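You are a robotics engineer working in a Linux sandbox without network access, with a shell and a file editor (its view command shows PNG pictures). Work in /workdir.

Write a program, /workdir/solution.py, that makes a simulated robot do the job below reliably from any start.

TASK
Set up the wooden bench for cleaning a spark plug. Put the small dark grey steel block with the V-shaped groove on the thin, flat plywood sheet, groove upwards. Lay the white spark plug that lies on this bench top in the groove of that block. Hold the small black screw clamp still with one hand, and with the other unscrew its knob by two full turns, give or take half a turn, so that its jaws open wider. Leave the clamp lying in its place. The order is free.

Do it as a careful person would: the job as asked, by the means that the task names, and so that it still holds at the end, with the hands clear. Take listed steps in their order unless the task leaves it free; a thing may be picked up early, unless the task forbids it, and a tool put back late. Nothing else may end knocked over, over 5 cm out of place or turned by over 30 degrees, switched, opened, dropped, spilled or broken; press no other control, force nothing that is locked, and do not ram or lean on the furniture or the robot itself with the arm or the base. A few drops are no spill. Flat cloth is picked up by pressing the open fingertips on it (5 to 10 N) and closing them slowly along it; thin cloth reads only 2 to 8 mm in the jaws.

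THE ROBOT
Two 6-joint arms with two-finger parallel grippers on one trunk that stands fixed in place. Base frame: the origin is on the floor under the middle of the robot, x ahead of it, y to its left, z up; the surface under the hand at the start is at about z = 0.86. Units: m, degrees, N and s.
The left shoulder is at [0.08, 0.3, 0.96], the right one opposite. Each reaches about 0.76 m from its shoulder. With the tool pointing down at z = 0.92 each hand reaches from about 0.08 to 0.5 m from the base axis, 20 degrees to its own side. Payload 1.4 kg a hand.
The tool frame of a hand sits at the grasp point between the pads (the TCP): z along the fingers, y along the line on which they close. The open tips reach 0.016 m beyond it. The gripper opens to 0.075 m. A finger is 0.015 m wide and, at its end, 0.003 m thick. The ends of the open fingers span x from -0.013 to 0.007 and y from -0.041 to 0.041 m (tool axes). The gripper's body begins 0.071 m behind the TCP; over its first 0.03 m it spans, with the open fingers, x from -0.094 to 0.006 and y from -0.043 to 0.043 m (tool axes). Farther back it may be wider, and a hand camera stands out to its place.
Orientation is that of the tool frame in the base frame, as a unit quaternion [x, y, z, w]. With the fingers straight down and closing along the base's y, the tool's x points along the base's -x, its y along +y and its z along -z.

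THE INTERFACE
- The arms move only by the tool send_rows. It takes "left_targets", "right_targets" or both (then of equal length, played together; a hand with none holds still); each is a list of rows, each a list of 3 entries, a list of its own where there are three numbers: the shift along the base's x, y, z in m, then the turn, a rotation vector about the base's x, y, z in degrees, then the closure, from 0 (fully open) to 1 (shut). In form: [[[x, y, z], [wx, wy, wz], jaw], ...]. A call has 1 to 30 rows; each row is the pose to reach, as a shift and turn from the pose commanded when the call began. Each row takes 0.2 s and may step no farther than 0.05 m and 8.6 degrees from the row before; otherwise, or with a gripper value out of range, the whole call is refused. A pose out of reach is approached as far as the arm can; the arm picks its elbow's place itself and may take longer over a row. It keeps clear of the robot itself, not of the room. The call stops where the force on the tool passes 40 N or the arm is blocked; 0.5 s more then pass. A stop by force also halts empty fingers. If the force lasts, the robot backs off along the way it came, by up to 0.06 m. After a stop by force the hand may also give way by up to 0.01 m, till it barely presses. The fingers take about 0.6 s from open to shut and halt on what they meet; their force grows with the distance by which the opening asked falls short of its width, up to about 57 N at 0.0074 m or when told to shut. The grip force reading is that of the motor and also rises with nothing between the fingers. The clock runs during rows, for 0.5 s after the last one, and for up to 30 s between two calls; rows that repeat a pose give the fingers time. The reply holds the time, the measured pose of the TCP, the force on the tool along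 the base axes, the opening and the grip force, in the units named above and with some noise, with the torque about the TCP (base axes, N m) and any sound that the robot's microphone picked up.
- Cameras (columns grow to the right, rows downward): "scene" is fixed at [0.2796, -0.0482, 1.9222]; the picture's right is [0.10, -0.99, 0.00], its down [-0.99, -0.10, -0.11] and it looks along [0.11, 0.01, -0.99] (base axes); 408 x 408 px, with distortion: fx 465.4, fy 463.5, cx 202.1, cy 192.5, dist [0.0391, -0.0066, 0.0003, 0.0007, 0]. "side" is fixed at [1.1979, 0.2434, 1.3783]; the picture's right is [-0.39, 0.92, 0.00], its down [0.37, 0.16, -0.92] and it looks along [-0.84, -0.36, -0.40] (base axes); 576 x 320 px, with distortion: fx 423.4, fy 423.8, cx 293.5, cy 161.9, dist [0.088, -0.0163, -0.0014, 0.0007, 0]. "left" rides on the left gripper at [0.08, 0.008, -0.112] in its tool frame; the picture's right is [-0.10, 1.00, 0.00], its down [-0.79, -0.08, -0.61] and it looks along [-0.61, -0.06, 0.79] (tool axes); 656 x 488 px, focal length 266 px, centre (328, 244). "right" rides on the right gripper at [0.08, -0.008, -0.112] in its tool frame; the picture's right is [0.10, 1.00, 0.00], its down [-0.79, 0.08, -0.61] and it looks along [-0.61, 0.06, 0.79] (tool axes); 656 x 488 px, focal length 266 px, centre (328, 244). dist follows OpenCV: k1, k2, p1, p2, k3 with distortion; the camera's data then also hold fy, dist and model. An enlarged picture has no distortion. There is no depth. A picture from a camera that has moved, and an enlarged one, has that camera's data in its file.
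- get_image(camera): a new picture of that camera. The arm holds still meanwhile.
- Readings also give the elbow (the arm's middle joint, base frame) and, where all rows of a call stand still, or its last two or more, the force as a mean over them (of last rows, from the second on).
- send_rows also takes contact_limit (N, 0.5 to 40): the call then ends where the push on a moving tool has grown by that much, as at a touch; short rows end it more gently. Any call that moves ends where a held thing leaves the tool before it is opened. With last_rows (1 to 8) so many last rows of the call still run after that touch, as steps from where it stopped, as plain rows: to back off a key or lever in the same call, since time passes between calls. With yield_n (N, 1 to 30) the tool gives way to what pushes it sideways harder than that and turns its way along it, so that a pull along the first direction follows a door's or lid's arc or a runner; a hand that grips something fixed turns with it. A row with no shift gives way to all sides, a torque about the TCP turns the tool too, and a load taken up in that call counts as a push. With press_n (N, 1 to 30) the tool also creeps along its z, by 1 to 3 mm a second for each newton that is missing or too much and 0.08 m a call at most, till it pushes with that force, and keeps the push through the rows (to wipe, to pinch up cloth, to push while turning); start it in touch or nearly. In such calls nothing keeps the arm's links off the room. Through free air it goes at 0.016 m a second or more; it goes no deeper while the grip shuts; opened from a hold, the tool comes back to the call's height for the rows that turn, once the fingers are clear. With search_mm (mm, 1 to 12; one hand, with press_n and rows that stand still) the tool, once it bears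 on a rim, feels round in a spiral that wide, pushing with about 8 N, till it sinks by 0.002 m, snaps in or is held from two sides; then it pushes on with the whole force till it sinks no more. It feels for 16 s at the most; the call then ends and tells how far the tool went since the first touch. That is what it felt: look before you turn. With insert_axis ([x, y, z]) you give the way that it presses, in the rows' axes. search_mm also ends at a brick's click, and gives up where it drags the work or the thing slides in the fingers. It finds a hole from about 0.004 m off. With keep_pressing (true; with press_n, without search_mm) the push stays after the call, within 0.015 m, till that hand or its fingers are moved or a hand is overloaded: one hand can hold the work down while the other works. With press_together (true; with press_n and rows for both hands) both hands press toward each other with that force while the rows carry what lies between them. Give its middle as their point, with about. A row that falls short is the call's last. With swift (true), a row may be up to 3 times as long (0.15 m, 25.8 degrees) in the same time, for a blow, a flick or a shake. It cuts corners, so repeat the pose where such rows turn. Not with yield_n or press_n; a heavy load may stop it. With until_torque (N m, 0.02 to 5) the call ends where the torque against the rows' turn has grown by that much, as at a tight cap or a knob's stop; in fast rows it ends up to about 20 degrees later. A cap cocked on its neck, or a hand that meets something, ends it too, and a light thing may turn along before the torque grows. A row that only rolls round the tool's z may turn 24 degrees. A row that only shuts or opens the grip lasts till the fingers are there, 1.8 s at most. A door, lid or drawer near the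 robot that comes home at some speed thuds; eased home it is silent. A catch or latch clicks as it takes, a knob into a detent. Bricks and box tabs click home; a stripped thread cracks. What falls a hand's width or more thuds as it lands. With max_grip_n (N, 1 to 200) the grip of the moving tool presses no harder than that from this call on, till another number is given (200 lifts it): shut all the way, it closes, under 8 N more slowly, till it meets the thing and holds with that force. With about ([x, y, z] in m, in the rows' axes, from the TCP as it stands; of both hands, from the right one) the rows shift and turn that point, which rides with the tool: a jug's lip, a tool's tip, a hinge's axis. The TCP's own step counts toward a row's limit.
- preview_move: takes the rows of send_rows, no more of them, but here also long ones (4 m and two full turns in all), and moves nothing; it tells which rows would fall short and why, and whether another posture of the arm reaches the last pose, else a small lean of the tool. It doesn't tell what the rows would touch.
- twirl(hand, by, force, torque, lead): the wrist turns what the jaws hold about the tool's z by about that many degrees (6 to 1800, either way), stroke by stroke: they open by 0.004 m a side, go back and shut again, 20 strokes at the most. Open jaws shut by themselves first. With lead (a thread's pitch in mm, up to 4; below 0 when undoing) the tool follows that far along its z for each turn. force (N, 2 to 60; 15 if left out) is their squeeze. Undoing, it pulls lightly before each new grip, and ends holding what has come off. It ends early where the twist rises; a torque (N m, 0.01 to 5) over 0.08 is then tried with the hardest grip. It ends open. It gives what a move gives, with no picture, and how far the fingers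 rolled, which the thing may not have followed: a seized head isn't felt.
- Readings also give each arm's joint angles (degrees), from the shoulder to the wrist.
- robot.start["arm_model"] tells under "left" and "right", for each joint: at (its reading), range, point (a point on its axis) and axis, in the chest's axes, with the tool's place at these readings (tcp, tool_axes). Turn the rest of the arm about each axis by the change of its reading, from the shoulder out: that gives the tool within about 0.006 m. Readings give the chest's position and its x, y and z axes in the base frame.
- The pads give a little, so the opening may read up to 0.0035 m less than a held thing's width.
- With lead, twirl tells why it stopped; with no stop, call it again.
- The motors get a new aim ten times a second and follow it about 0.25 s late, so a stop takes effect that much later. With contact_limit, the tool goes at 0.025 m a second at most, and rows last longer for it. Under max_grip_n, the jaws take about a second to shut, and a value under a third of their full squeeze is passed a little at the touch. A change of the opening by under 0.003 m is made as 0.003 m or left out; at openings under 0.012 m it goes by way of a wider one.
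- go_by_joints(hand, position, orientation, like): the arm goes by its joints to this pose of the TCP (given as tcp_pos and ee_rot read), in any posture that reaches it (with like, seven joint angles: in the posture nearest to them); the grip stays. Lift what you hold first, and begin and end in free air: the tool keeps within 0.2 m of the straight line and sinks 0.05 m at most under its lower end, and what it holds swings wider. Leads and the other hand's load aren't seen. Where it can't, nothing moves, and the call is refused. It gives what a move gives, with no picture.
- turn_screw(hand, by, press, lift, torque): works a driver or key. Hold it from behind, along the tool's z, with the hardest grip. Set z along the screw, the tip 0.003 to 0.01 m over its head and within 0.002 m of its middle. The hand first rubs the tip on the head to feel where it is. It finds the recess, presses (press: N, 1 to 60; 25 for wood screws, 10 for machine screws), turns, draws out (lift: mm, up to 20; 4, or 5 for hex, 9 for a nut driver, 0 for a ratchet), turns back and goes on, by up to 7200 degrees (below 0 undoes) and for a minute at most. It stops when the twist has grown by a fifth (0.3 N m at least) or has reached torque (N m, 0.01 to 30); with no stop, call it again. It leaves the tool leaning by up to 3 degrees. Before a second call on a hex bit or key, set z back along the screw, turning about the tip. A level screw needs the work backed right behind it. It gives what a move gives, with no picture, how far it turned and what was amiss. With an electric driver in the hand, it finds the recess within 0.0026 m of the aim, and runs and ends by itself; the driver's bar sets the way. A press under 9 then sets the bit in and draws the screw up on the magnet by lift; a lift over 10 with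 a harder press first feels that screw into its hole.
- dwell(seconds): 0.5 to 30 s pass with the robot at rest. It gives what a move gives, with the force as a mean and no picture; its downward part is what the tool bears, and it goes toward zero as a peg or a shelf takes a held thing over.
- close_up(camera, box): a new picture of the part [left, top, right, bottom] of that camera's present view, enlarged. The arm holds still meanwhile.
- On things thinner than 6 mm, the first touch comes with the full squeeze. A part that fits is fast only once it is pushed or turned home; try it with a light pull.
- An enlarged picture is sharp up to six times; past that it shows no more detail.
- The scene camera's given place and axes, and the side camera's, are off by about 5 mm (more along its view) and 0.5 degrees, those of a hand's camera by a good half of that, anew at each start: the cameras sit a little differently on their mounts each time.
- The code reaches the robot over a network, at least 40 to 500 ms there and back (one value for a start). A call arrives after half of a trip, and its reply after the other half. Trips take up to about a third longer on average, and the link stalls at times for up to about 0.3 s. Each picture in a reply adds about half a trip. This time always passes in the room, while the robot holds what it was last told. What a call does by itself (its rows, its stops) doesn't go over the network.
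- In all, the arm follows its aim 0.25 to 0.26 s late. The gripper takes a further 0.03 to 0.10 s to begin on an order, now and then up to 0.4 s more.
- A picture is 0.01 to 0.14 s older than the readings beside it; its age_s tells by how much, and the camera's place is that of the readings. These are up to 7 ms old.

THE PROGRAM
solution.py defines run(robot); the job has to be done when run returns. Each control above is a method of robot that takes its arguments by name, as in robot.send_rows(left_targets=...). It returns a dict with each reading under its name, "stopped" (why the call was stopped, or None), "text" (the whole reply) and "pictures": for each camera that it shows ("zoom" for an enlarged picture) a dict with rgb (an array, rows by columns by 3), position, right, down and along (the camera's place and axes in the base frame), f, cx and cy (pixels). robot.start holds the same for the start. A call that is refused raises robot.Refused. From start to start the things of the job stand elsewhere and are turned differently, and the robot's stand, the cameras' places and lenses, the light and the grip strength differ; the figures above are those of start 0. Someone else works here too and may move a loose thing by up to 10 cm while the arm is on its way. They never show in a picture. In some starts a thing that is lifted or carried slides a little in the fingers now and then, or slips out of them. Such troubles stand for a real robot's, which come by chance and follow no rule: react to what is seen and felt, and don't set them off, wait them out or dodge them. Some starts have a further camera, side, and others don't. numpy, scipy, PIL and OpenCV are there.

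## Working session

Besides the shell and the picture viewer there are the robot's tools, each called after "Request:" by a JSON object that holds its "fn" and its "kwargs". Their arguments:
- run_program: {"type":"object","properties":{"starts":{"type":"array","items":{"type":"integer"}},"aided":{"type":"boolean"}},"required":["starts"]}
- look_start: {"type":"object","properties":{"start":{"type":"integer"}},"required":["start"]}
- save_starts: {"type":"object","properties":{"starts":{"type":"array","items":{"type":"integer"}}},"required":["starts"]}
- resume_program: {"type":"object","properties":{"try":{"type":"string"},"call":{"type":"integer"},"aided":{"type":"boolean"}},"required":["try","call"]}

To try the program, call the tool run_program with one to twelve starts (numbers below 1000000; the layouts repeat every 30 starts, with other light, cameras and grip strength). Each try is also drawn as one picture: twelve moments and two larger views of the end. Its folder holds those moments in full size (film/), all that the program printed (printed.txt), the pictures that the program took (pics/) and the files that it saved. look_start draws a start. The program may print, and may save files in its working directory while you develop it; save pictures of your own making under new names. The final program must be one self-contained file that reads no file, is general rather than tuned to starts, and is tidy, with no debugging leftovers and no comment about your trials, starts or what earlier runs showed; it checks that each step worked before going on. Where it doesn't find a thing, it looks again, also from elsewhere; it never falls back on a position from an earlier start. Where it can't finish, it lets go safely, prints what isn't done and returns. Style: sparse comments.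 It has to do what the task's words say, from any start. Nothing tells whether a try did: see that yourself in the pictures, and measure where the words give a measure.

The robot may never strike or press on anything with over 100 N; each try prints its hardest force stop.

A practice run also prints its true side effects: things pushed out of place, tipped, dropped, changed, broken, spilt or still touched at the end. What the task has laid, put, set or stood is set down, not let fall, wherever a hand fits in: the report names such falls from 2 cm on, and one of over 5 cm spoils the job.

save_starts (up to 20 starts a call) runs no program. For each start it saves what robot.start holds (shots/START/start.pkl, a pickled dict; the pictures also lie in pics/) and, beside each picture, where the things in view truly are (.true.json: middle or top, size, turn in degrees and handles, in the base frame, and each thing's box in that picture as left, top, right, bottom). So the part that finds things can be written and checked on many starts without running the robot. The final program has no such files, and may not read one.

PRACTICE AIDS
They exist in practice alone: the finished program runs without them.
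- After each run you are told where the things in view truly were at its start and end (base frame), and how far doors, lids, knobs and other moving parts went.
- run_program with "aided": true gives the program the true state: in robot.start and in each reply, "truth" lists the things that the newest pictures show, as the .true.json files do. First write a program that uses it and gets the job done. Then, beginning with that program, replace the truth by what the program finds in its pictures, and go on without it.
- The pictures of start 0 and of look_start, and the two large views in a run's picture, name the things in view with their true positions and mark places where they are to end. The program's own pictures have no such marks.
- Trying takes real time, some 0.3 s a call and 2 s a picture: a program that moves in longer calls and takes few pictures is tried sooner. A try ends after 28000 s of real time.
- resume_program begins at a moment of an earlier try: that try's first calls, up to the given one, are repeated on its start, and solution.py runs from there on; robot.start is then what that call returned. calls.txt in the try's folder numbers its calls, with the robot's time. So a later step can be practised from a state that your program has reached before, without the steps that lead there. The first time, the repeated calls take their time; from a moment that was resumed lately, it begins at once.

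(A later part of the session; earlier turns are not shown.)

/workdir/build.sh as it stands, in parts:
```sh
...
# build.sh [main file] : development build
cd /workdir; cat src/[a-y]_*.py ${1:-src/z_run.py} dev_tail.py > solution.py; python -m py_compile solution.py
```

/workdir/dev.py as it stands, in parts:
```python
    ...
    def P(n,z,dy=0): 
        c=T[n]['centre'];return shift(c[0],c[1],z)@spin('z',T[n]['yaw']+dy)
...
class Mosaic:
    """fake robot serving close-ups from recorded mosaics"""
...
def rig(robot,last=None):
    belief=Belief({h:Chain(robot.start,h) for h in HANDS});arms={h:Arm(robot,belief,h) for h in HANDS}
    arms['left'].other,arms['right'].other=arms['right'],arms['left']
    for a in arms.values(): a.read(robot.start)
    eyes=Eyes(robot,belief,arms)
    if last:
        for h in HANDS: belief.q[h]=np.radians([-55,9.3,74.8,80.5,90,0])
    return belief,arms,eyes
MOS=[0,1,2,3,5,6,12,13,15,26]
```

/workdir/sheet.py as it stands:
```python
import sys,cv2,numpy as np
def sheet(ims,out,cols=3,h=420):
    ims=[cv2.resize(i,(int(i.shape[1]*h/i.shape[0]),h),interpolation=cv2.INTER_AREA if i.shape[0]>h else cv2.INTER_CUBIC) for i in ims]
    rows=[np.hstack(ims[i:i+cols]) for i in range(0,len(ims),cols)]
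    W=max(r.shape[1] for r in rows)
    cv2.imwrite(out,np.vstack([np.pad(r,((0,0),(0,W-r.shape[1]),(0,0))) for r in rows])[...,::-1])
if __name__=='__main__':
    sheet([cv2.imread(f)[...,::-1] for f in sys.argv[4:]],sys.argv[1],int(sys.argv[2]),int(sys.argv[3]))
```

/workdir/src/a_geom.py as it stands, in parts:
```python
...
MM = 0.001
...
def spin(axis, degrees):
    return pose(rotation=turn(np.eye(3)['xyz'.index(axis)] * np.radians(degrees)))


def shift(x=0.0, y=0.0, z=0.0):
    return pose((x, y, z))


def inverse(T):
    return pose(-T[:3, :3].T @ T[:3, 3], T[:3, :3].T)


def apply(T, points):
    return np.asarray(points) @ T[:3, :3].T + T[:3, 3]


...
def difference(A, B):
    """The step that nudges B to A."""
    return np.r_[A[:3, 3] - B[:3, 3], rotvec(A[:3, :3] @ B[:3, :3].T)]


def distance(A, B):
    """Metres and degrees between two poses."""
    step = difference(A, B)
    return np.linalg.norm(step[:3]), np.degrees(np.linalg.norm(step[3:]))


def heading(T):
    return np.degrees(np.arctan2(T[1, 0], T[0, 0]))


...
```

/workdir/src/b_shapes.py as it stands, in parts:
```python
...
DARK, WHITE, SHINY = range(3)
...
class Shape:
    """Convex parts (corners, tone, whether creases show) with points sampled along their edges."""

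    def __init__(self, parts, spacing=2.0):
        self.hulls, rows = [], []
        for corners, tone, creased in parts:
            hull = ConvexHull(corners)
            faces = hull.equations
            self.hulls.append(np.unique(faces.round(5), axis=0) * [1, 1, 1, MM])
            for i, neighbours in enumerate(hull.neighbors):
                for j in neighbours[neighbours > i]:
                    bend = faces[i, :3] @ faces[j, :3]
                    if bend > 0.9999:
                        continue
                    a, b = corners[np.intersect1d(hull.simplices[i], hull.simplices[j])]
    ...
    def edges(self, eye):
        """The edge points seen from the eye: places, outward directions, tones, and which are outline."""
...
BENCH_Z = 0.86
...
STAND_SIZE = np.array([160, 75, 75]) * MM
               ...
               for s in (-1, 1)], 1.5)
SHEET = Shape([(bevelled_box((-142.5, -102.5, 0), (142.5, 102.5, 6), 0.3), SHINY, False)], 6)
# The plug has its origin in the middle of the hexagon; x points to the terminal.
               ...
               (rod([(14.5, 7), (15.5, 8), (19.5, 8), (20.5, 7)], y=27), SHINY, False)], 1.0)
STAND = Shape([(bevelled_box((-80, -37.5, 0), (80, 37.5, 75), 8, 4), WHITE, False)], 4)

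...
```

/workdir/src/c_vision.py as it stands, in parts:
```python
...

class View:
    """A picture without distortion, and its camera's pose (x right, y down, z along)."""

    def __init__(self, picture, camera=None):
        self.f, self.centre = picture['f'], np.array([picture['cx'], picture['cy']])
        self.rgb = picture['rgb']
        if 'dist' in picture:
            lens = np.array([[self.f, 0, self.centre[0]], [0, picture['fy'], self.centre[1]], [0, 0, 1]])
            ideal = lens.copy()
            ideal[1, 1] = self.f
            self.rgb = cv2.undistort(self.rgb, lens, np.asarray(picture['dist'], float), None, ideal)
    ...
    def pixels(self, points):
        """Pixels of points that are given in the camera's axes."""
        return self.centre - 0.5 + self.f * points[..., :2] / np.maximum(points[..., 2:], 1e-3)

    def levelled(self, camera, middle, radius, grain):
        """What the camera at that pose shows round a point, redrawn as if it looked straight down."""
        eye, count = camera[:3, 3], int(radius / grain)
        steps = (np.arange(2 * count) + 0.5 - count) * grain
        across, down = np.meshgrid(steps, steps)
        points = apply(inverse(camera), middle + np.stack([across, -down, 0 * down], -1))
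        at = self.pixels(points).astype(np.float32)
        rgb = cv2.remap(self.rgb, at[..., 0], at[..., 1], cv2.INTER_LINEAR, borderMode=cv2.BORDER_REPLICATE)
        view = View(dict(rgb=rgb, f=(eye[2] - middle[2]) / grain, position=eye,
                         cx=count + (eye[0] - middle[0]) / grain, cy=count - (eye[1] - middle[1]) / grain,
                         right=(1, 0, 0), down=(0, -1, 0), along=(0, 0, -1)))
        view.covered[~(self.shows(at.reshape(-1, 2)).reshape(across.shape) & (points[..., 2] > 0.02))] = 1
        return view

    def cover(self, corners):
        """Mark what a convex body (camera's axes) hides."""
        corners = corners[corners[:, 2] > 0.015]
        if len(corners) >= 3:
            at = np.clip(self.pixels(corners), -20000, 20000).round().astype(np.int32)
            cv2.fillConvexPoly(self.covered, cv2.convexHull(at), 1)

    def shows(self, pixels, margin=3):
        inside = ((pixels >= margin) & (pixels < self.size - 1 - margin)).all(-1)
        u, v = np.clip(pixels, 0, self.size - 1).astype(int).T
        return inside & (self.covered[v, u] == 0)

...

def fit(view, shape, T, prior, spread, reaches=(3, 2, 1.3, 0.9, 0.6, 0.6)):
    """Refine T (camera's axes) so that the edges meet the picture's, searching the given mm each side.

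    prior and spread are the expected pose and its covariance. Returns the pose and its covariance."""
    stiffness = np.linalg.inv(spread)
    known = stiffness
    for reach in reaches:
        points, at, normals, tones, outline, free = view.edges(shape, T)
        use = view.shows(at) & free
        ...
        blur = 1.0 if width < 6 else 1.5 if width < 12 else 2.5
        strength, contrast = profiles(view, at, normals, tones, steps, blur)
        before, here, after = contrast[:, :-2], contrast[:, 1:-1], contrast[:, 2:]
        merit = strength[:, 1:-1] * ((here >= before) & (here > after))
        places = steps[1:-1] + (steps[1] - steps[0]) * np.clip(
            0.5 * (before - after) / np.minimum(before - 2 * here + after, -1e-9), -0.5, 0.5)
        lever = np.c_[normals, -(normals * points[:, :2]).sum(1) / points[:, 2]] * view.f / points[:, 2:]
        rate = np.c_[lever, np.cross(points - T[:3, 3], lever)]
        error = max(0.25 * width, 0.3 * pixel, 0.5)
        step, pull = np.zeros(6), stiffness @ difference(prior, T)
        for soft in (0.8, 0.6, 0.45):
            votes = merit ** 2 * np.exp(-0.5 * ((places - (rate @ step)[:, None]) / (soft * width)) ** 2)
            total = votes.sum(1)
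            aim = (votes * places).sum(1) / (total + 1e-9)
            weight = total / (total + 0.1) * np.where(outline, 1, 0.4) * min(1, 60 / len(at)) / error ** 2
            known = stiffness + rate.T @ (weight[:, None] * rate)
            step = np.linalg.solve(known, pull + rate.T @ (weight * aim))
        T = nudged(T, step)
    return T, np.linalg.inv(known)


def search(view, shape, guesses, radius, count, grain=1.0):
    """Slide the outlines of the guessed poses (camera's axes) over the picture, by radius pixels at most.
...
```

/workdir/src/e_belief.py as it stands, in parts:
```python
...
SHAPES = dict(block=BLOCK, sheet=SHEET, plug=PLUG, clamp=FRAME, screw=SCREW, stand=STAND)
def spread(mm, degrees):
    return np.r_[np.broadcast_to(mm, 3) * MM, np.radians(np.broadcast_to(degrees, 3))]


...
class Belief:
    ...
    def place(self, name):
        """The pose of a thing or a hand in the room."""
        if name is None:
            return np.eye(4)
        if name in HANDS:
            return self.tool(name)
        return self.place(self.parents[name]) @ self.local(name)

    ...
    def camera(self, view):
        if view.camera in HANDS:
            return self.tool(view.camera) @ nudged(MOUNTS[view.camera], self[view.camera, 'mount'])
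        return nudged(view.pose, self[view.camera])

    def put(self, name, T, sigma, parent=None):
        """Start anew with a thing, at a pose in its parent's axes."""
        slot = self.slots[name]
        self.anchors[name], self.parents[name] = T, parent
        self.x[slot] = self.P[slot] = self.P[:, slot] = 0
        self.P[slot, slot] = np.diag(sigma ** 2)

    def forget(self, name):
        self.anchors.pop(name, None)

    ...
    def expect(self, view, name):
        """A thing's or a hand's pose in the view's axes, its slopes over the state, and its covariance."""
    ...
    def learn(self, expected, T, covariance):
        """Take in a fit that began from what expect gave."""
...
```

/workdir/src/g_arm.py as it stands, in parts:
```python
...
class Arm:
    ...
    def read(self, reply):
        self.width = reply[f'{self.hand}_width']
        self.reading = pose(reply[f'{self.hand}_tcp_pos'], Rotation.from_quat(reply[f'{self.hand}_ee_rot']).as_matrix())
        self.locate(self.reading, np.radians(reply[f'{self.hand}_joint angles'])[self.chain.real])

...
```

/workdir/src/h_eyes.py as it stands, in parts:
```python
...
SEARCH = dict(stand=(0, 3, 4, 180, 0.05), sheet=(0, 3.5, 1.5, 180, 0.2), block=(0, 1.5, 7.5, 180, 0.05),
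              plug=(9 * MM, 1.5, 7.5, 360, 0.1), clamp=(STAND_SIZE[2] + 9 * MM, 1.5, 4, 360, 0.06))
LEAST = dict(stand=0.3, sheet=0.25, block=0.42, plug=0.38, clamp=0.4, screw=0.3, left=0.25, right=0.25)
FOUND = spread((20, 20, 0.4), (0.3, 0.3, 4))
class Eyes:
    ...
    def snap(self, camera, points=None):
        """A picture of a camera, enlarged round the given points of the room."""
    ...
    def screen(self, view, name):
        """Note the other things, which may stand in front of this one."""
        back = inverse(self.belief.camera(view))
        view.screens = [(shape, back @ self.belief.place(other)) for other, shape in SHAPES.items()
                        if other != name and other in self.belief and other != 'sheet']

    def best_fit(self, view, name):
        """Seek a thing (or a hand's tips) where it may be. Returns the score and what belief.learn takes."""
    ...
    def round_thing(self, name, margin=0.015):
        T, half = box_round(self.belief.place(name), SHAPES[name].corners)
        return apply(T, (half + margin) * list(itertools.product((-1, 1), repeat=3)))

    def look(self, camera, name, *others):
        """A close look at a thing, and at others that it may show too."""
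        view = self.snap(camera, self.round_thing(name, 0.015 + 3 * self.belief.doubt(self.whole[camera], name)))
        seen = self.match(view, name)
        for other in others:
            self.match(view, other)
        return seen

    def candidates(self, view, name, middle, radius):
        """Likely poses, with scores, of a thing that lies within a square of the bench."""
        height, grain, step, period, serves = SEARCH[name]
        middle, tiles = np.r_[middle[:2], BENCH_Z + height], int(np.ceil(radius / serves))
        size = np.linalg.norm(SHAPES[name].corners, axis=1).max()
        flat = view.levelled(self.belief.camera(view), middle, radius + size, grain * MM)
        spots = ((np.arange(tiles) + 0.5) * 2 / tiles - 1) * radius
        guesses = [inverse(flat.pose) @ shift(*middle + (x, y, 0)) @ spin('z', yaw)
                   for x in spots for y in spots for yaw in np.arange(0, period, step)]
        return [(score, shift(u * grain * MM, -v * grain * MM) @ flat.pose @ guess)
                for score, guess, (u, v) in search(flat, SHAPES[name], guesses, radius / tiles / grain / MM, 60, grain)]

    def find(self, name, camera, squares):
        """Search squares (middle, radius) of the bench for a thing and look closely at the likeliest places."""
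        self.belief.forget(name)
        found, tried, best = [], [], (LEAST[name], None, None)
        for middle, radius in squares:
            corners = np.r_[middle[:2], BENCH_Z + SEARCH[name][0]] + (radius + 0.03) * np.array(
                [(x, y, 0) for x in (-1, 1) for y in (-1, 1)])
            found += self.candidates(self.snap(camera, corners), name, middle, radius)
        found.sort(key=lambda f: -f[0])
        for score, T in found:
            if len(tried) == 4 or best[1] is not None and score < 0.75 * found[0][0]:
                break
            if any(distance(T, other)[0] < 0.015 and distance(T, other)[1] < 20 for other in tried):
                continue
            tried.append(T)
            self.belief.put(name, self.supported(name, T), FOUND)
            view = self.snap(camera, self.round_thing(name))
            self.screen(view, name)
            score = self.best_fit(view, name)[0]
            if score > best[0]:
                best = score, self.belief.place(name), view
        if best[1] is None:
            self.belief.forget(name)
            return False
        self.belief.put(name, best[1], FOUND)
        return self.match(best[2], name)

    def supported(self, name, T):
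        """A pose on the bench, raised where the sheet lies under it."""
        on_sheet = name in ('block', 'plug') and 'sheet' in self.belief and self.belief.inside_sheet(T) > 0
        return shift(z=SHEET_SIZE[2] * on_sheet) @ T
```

View /workdir/v/a.png

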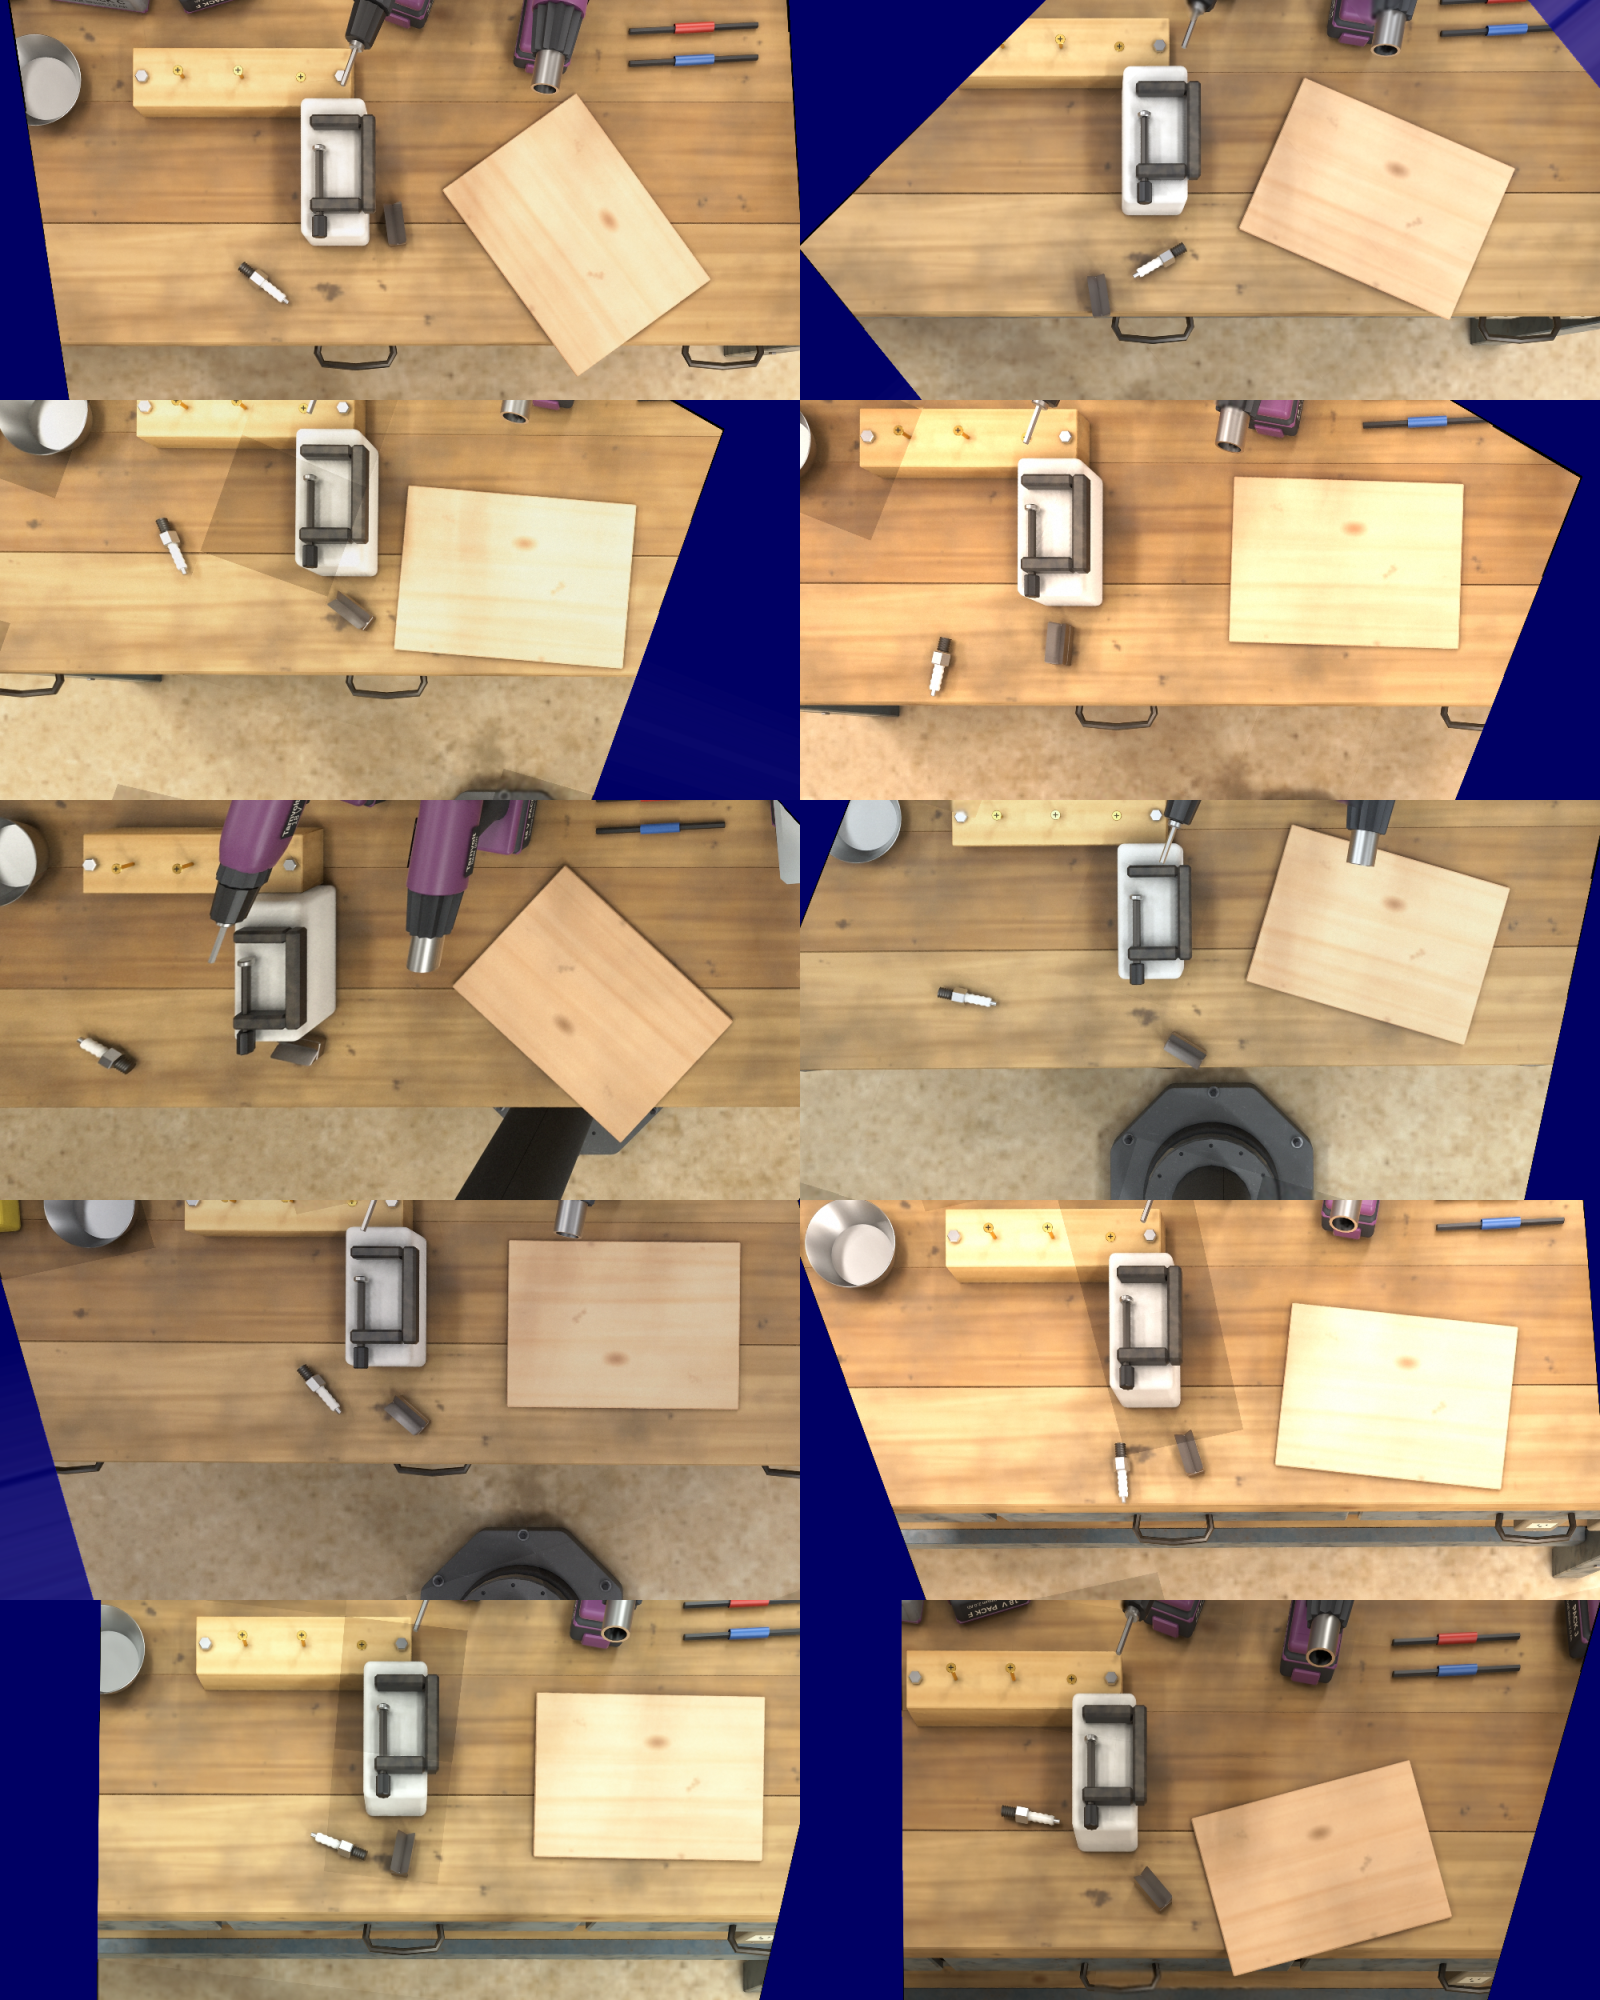

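```bash
cd /workdir; python - <<'EOF'
s=open('src/b_shapes.py').read()
s=s.replace('''    """Convex parts (corners, tone, whether creases show) with points sampled along their edges."""

    def __init__(self, parts, spacing=2.0):
        self.hulls, rows = [], []''','''    """Convex parts (corners, tone, whether creases show) with points sampled along their edges.

    error is how far the real edges may lie from the drawn ones."""

    def __init__(self, parts, spacing=2.0, error=0.3):
        self.hulls, self.error, rows = [], error, []''')
s=s.replace("(142.5, 102.5, 6), 0.3), SHINY, False)], 6)","(142.5, 102.5, 6), 0.3), WHITE, False)], 6, 1.0)")
s=s.replace("8, 4), WHITE, False)], 4)","8, 4), WHITE, False)], 4, 1.0)")
open('src/b_shapes.py','w').write(s)
s=open('src/c_vision.py').read()
s=s.replace("error = max(0.25 * width, 0.3 * pixel, 0.5)","error = max(0.12 * width, shape.error * pixel, 0.4)").replace("min(1, 60 / len(at))","min(1, 25 / len(at))")
s=s.replace('''def fit(view''','''def on_wood(view, shape, T):
    """0 to 1: how far the shape at T has bright, warm wood all round it and is itself grey or white."""
    points, at, normals, _, outline, free = view.edges(shape, T)
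    step = normals * 2.5 * view.f * MM / T[2, 3]
    use = view.shows(at + step) & view.shows(at - step) & outline & free
    if use.sum() < 10:
        return 0.0
    smooth = cv2.GaussianBlur(view.level, (0, 0), 1)
    outer, inner = (smooth[tuple((at + side * step)[use].round().astype(int).T[::-1])] for side in (1, -1))
    wood = np.percentile(view.level[view.covered == 0][::7] @ WARMTH, 75)
    return np.mean(outer @ WARMTH > 0.45 * wood) * np.clip((np.median(outer @ WARMTH) - np.median(inner @ WARMTH)) / 0.15, 0, 1)


def fit(view''')
s=s.replace('''

class View''','''
WARMTH = np.array([1, 0, -1], np.float32)


class View''',1)
s=s.replace('''        view.covered[~(self.shows''','''        view.covered[~(self.shows''')
open('src/c_vision.py','w').write(s)
s=open('src/h_eyes.py').read()
s=s.replace("clamp=(STAND_SIZE[2] + 9 * MM, 1.5, 4, 360, 0.06))","clamp=(STAND_SIZE[2] + 9 * MM, 2, 4, 360, 0.13))")
a=s.index("    def candidates");b=s.index("    def supported")
s=s[:a]+'''    def candidates(self, view, name, middle, radius):
        """Likely poses, with scores, of a thing that lies within a square of the bench."""
        height, grain, step, period, serves = SEARCH[name]
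        shape, middle, tiles = SHAPES[name], np.r_[middle[:2], BENCH_Z + height], int(np.ceil(radius / serves))
        flat = view.levelled(self.belief.camera(view), middle, radius + np.abs(shape.corners).max(), grain * MM)
        back = inverse(flat.pose)
        for other in ('stand', 'clamp') if name != 'stand' else ():
            if other in self.belief:
                flat.cover(apply(back @ self.belief.place(other), SHAPES[other].corners * 1.03))
        spots = ((np.arange(tiles) + 0.5) * 2 / tiles - 1) * radius
        guesses = [back @ shift(*middle + (x, y, 0)) @ spin('z', yaw)
                   for x in spots for y in spots for yaw in np.arange(0, period, step)]
        found = []
        for score, guess, (u, v) in search(flat, shape, guesses, radius / tiles / grain / MM, 100, grain):
            T = shift(u * grain * MM, v * grain * MM) @ guess
            found.append((score * (0.4 + 0.6 * on_wood(flat, shape, T) if name in SMALL else 1), flat.pose @ T))
        return found

    def find(self, name, camera, squares):
        """Search squares (middle, radius) of the bench for a thing and look closely at the likeliest places."""
        self.belief.forget(name)
        found, tried, best = [], [], (LEAST[name], None, None)
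        for middle, radius in squares:
            corners = np.r_[middle[:2], BENCH_Z + SEARCH[name][0]] + (radius + 0.03) * np.array(
                [(x, y, 0) for x in (-1, 1) for y in (-1, 1)])
            found += self.candidates(self.snap(camera, corners), name, middle, radius)
        found.sort(key=lambda f: -f[0])
        for score, T in found:
            if len(tried) == 4 or score < (0.5 if best[1] is None else 0.8) * found[0][0]:
                break
            if any(distance(T, other)[0] < 0.015 and abs(T[:3, 0] @ other[:3, 0]) > 0.9 for other in tried):
                continue
            tried.append(T)
            self.belief.put(name, self.supported(name, T), FOUND)
            view = self.snap(camera, self.round_thing(name))
            self.screen(view, name)
            score, fitted = self.best_fit(view, name)
            if score > best[0] and name in SMALL:
                score *= 0.4 + 0.6 * on_wood(view, SHAPES[name], fitted[1])
            if score > best[0]:
                best = score, self.belief.place(name), fitted
        self.belief.forget(name)
        if best[1] is not None:
            self.belief.put(name, best[1], FOUND)
            self.belief.learn(*best[2])
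        return name in self.belief

'''+s[b:]
s=s.replace("FOUND =","SMALL = ('block', 'plug')\nFOUND =").replace("name in ('block', 'plug') and","name in SMALL and").replace("stand=0.3, sheet=0.25, block=0.42, plug=0.38","stand=0.35, sheet=0.35, block=0.33, plug=0.33")
open('src/h_eyes.py','w').write(s)
EOF
cat > t6.py <<'EOF'
import os,sys;os.environ['DEVLOG']='v/log%s.txt'%sys.argv[1];os.makedirs('v/o'+sys.argv[1],exist_ok=True);os.environ['DEVOUT']='v/o'+sys.argv[1]
exec(open('dev.py').read());run=None;exec(open('dev_tail.py').read())
for s in map(int,sys.argv[2:]):
    m=Mosaic(s);belief,A,eyes=rig(m,1);P('=====',s)
    eyes.find('clamp', 'scene', [((0.58, 0.05), 0.2)])
    eyes.find('stand', 'scene', [(belief.place('clamp')[:2, 3], 0.05)])
    eyes.find('sheet', 'scene', [((0.5, y), 0.2) for y in (-0.25, 0.15)])
    for n in ('block', 'plug'):
        eyes.find(n, 'scene', [((0.5, y), 0.16) for y in (-0.25, 0.05, 0.35)])
    def rep(): print(s,' '.join(f"{n}:{difference(belief.place(n),m.truth[n])[:3]*1000} {(heading(belief.place(n))-heading(m.truth[n])+90)%180-90:.1f}" for n in belief.anchors if n in m.truth))
    rep()
    for n in ('clamp', 'stand', 'sheet', 'block', 'plug'):
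        if n in belief: eyes.look('side', n)
    rep()
EOF
(python t6.py a 0 1 2 3 5 & python t6.py b 6 12 13 15 26; wait) | sort -s -n -k1,1 | sed 's/  */ /g'; cat v/loga.txt v/logb.txt | grep -E "fit#|====" | awk '{printf "%s %s %s/%s | ", $3,$4,$6,$8} /====/{print ""}' | sed 's/fit#//g; s/scene://g'
```

```text
0 clamp:[-12.34 3.37 0.11] 0.2 stand:[-11.71 2.62 0. ] 0.2 sheet:[-10.54 1.58 -0.1 ] 0.2 block:[ 2.89 18.55 0. ] -89.7 plug:[-12.11 1.64 0. ] -0.3
0 clamp:[-6.43 2.06 0.06] -0.2 stand:[-5.83 1.39 0.11] -0.3 sheet:[-7.14 1.1 -0.11] -0.3 block:[ 8.33 17.78 0. ] 89.8 plug:[-5.35 1.75 -0.04] -0.7
1 clamp:[-7.29 0.19 0.02] 0.0 stand:[-7.32 -0.67 0.02] 0.1 sheet:[-6.61 -2.02 -0.03] -0.4 plug:[-7.9 -0.47 -0.01] 0.3
1 clamp:[-6.89 1.51 -0.17] 0.0 stand:[-7.11 0.78 0.11] 0.2 sheet:[-6.54 -0.46 -0.04] -0.5 plug:[-7.66 1.03 0.09] 0.3
2 clamp:[-6.33 1.91 -0.03] -0.3 stand:[-6.95 0.29 0.06] -0.2 sheet:[-8. 0.64 -0.03] -0.7 block:[-80.55 268.28 -0. ] 36.2 plug:[-5.79 2. -0. ] -0.3
2 clamp:[-6.26 -0.28 0.31] -0.3 stand:[-6.81 -1.62 0.02] -0.2 sheet:[-7.76 -1.22 -0.21] -0.8 block:[-80.15 266.51 -0. ] 36.2 plug:[-5.31 0.31 -0.11] -0.2
3 clamp:[ 3.45 -1.06 0.01] -0.2 stand:[ 3.48 -1.61 0.01] -0.3 sheet:[ 2.71 -4.22 -0.02] 0.3 block:[ 2.29 -2.5 0.01] 0.0 plug:[ 1.59 -1.37 -0.01] -0.1
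3 clamp:[ 3.35 -0.44 -0.09] -0.1 stand:[ 3.46 -0.86 -0.19] -0.2 sheet:[ 3.1 -3.65 -0.01] 0.4 block:[ 2.11 -2.47 0.47] -0.1 plug:[ 1.43 -1.11 -0.21] 0.3
5 clamp:[-4.67 4.37 0.08] 0.1 stand:[-6.54 5.4 -0.02] 0.4 sheet:[-5.23 2.97 -0.05] 0.2 block:[-5.41 4.12 -0.02] 0.6 plug:[-5.51 5.61 0.01] -0.5
5 clamp:[-5.77 0.44 -0.76] -0.1 stand:[-6.75 -0.1 0.55] 0.2 sheet:[-6.46 -1.57 0.03] 0.0 block:[-6.35 -0.57 0.2 ] 0.5 plug:[-6.28 0.75 -0.04] -0.7
6 clamp:[-6.21 -3.03 -0.02] 0.1 stand:[-6.32 -4.05 0.02] 0.1 sheet:[-6.09 -4.74 -0.03] 0.4 block:[-6.59 -4.14 -0.01] -0.3 plug:[-7.18 -5.05 0. ] 0.2
6 clamp:[-7.08 1.05 -0.24] 0.0 stand:[-7.24 0.48 0.34] 0.1 sheet:[-7.49 -0.02 -0.14] 0.3 block:[-7.86 0.53 0.28] -0.3 plug:[-7.94 0.5 -0.26] 0.1
12 clamp:[ 0.23 -10.52 -0.03] -0.4 stand:[ -0.13 -10.04 -0.02] -0.2 sheet:[ -1.3 -12.68 0.08] -0.6 block:[70.09 28.35 0. ] 47.1 plug:[ 0.01 -10.29 -0. ] -0.7
12 clamp:[-2.03 -5.35 -0.19] -0.1 stand:[-2.49 -5.14 0.36] 0.1 sheet:[-2.23 -7.67 0.05] -0.2 block:[67.63 33.21 0. ] 47.4 plug:[-2.81 -5.39 -0.2 ] -0.4
13 clamp:[ 6.49 -1.29 0.05] 0.3 stand:[ 7.95 -1.78 -0.02] 0.2 sheet:[10.03 -3.38 -0.06] -0.1 block:[ 5.93 -2.59 -0.01] 0.2 plug:[ 5.09 -2.42 0.01] 0.9
13 clamp:[ 3.05 1.76 -0.16] 0.1 stand:[ 3.79 1.19 -0.09] -0.1 sheet:[4.26 0.72 0.21] -0.4 block:[ 2.35 1.42 -0.81] 0.0 plug:[1.32 1.63 0.82] 0.7
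15 clamp:[-6.18 -6.49 0.02] -0.1 stand:[-6.16 -7.15 0.03] -0.0 sheet:[-6.19 -8.62 -0.05] -0.1 block:[-6.86 -6.04 -0.01] -0.1 plug:[-6.74 -6.81 -0.01] 0.4
15 clamp:[-6.41 -8.08 0.15] -0.4 stand:[-6.45 -8.59 -0.11] -0.3 sheet:[-8.39 -9.67 0.12] -0.2 block:[-6.6 -7.13 -0.24] -0.2 plug:[-6.64 -7.68 0.05] 0.3
26 clamp:[7.57 3.41 0. ] 0.2 stand:[7.04 2.98 0.06] 0.3 sheet:[ 8.63 1.26 -0.08] 0.4 block:[ 6.13 2.39 -0.01] -0.1 plug:[ 6. 2.71 -0. ] 0.3
26 clamp:[6.93 2.66 0.13] 0.0 stand:[6.66 2.22 0.1 ] 0.1 sheet:[ 6.95 1. -0.11] 0.2 block:[ 5.37 2.22 -0.01] -0.3 plug:[ 6.09 2.33 -0.12] 0.1
===== 0 / | 
1 clamp 0.69/1.00 | 2 stand 0.83/0.77 | 3 sheet 0.78/1.00 | 4 block 0.40/0.63 | 5 block 0.39/1.00 | 6 block 0.26/0.87 | 7 block 0.28/1.00 | 8 plug 0.49/1.00 | 9 side:clamp 0.68/1.00 | 10 side:stand 0.57/0.82 | 11 side:sheet 0.24/1.00 | 12 side:block 0.29/0.13 | 13 side:plug 0.53/1.00 | ===== 1 / | 
14 clamp 0.65/1.00 | 15 stand 0.84/0.81 | 16 sheet 0.79/1.00 | 17 block 0.36/0.61 | 18 block 0.19/1.00 | 19 block 0.20/0.29 | 20 block 0.46/1.00 | 21 plug 0.53/1.00 | 22 side:clamp 0.61/0.80 | 23 side:stand 0.46/0.79 | 24 side:sheet 0.44/1.00 | 25 side:plug 0.56/0.61 | ===== 2 / | 
26 clamp 0.78/1.00 | 27 stand 0.84/1.00 | 28 sheet 0.80/1.00 | 29 block 0.34/1.00 | 30 block 0.36/1.00 | 31 plug 0.55/1.00 | 32 side:clamp 0.75/0.95 | 33 side:stand 0.44/0.93 | 34 side:sheet 0.68/0.71 | 35 side:block 0.02/1.00 | 36 side:plug 0.51/1.00 | ===== 3 / | 
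37 clamp 0.79/1.00 | 38 stand 0.83/1.00 | 39 sheet 0.80/1.00 | 40 block 0.42/1.00 | 41 plug 0.62/1.00 | 42 side:clamp 0.51/0.66 | 43 side:stand 0.44/0.82 | 44 side:sheet 0.31/1.00 | 45 side:block 0.45/0.67 | 46 side:plug 0.60/1.00 | ===== 5 / | 
47 clamp 0.77/1.00 | 48 stand 0.60/0.95 | 49 sheet 0.79/1.00 | 50 block 0.50/0.72 | 51 plug 0.57/1.00 | 52 side:clamp 0.64/0.80 | 53 side:stand 0.45/0.82 | 54 side:sheet 0.45/0.98 | 55 side:block 0.68/0.55 | 56 side:plug 0.61/1.00 | ===== 6 / | 
1 clamp 0.71/1.00 | 2 stand 0.79/0.80 | 3 sheet 0.77/1.00 | 4 block 0.37/1.00 | 5 block 0.36/0.48 | 6 block 0.25/0.36 | 7 block 0.29/0.35 | 8 plug 0.52/1.00 | 9 side:clamp 0.48/0.81 | 10 side:stand 0.42/0.73 | 11 side:sheet 0.59/1.00 | 12 side:block 0.55/1.00 | 13 side:plug 0.51/1.00 | ===== 12 / | 
14 clamp 0.77/1.00 | 15 stand 0.77/1.00 | 16 sheet 0.80/1.00 | 17 block 0.37/0.33 | 18 block 0.43/0.27 | 19 block 0.37/0.24 | 20 plug 0.52/1.00 | 21 side:clamp 0.73/0.84 | 22 side:stand 0.39/0.86 | 23 side:sheet 0.66/0.80 | 24 side:block 0.09/0.39 | 25 side:plug 0.54/1.00 | ===== 13 / | 
26 clamp 0.71/1.00 | 27 stand 0.83/0.76 | 28 sheet 0.80/1.00 | 29 block 0.56/1.00 | 30 plug 0.53/1.00 | 31 side:clamp 0.44/1.00 | 32 side:stand 0.52/0.87 | 33 side:sheet 0.70/1.00 | 34 side:block 0.45/1.00 | 35 side:plug 0.50/1.00 | ===== 15 / | 
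36 clamp 0.71/1.00 | 37 stand 0.84/0.81 | 38 sheet 0.81/1.00 | 39 block 0.45/1.00 | 40 plug 0.50/1.00 | 41 side:clamp 0.64/0.64 | 42 side:stand 0.37/0.86 | 43 side:sheet 0.58/0.74 | 44 side:block 0.63/0.73 | 45 side:plug 0.53/1.00 | ===== 26 / | 
46 clamp 0.70/1.00 | 47 stand 0.83/0.75 | 48 sheet 0.80/1.00 | 49 block 0.56/1.00 | 50 plug 0.59/1.00 | 51 side:clamp 0.69/1.00 | 52 side:stand 0.49/0.91 | 53 side:sheet 0.42/0.83 | 54 side:block 0.33/0.45 | 55 side:plug 0.66/1.00 | 
```

```bash
cd /workdir; cat > t7.py <<'EOF'
exec(open('dev.py').read())
ims=[];ims2=[]
for s in MOS:
    m=Mosaic(s);B,A,E=rig(m,1)
    E.find('clamp', 'scene', [((0.58, 0.05), 0.2)])
    d=B.place('clamp')[:3,3]-m.truth['clamp'][:3,3]
    B.put('block',shift(*d)@m.truth['block'],spread((1,1,.3),(.3,.3,1)))
    v=E.snap('scene',E.round_thing('block'));T=B.expect(v,'block')[0];u,w=v.pixels(T[:3,3]+[0,0,-.013]).astype(int)
    c=lambda a:np.pad(a,((110,110),(110,110),(0,0)),mode='edge')[w:w+220,u:u+220]
    wm=cv2.GaussianBlur(v.level@WARMTH,(0,0),1)
    ims+= [c(v.rgb),c(np.repeat(np.clip(wm*280,0,255).astype(np.uint8)[...,None],3,2))]
sheet(ims,'v/a.png',6,260)
EOF
python t7.py
```

```text
(no output)
```

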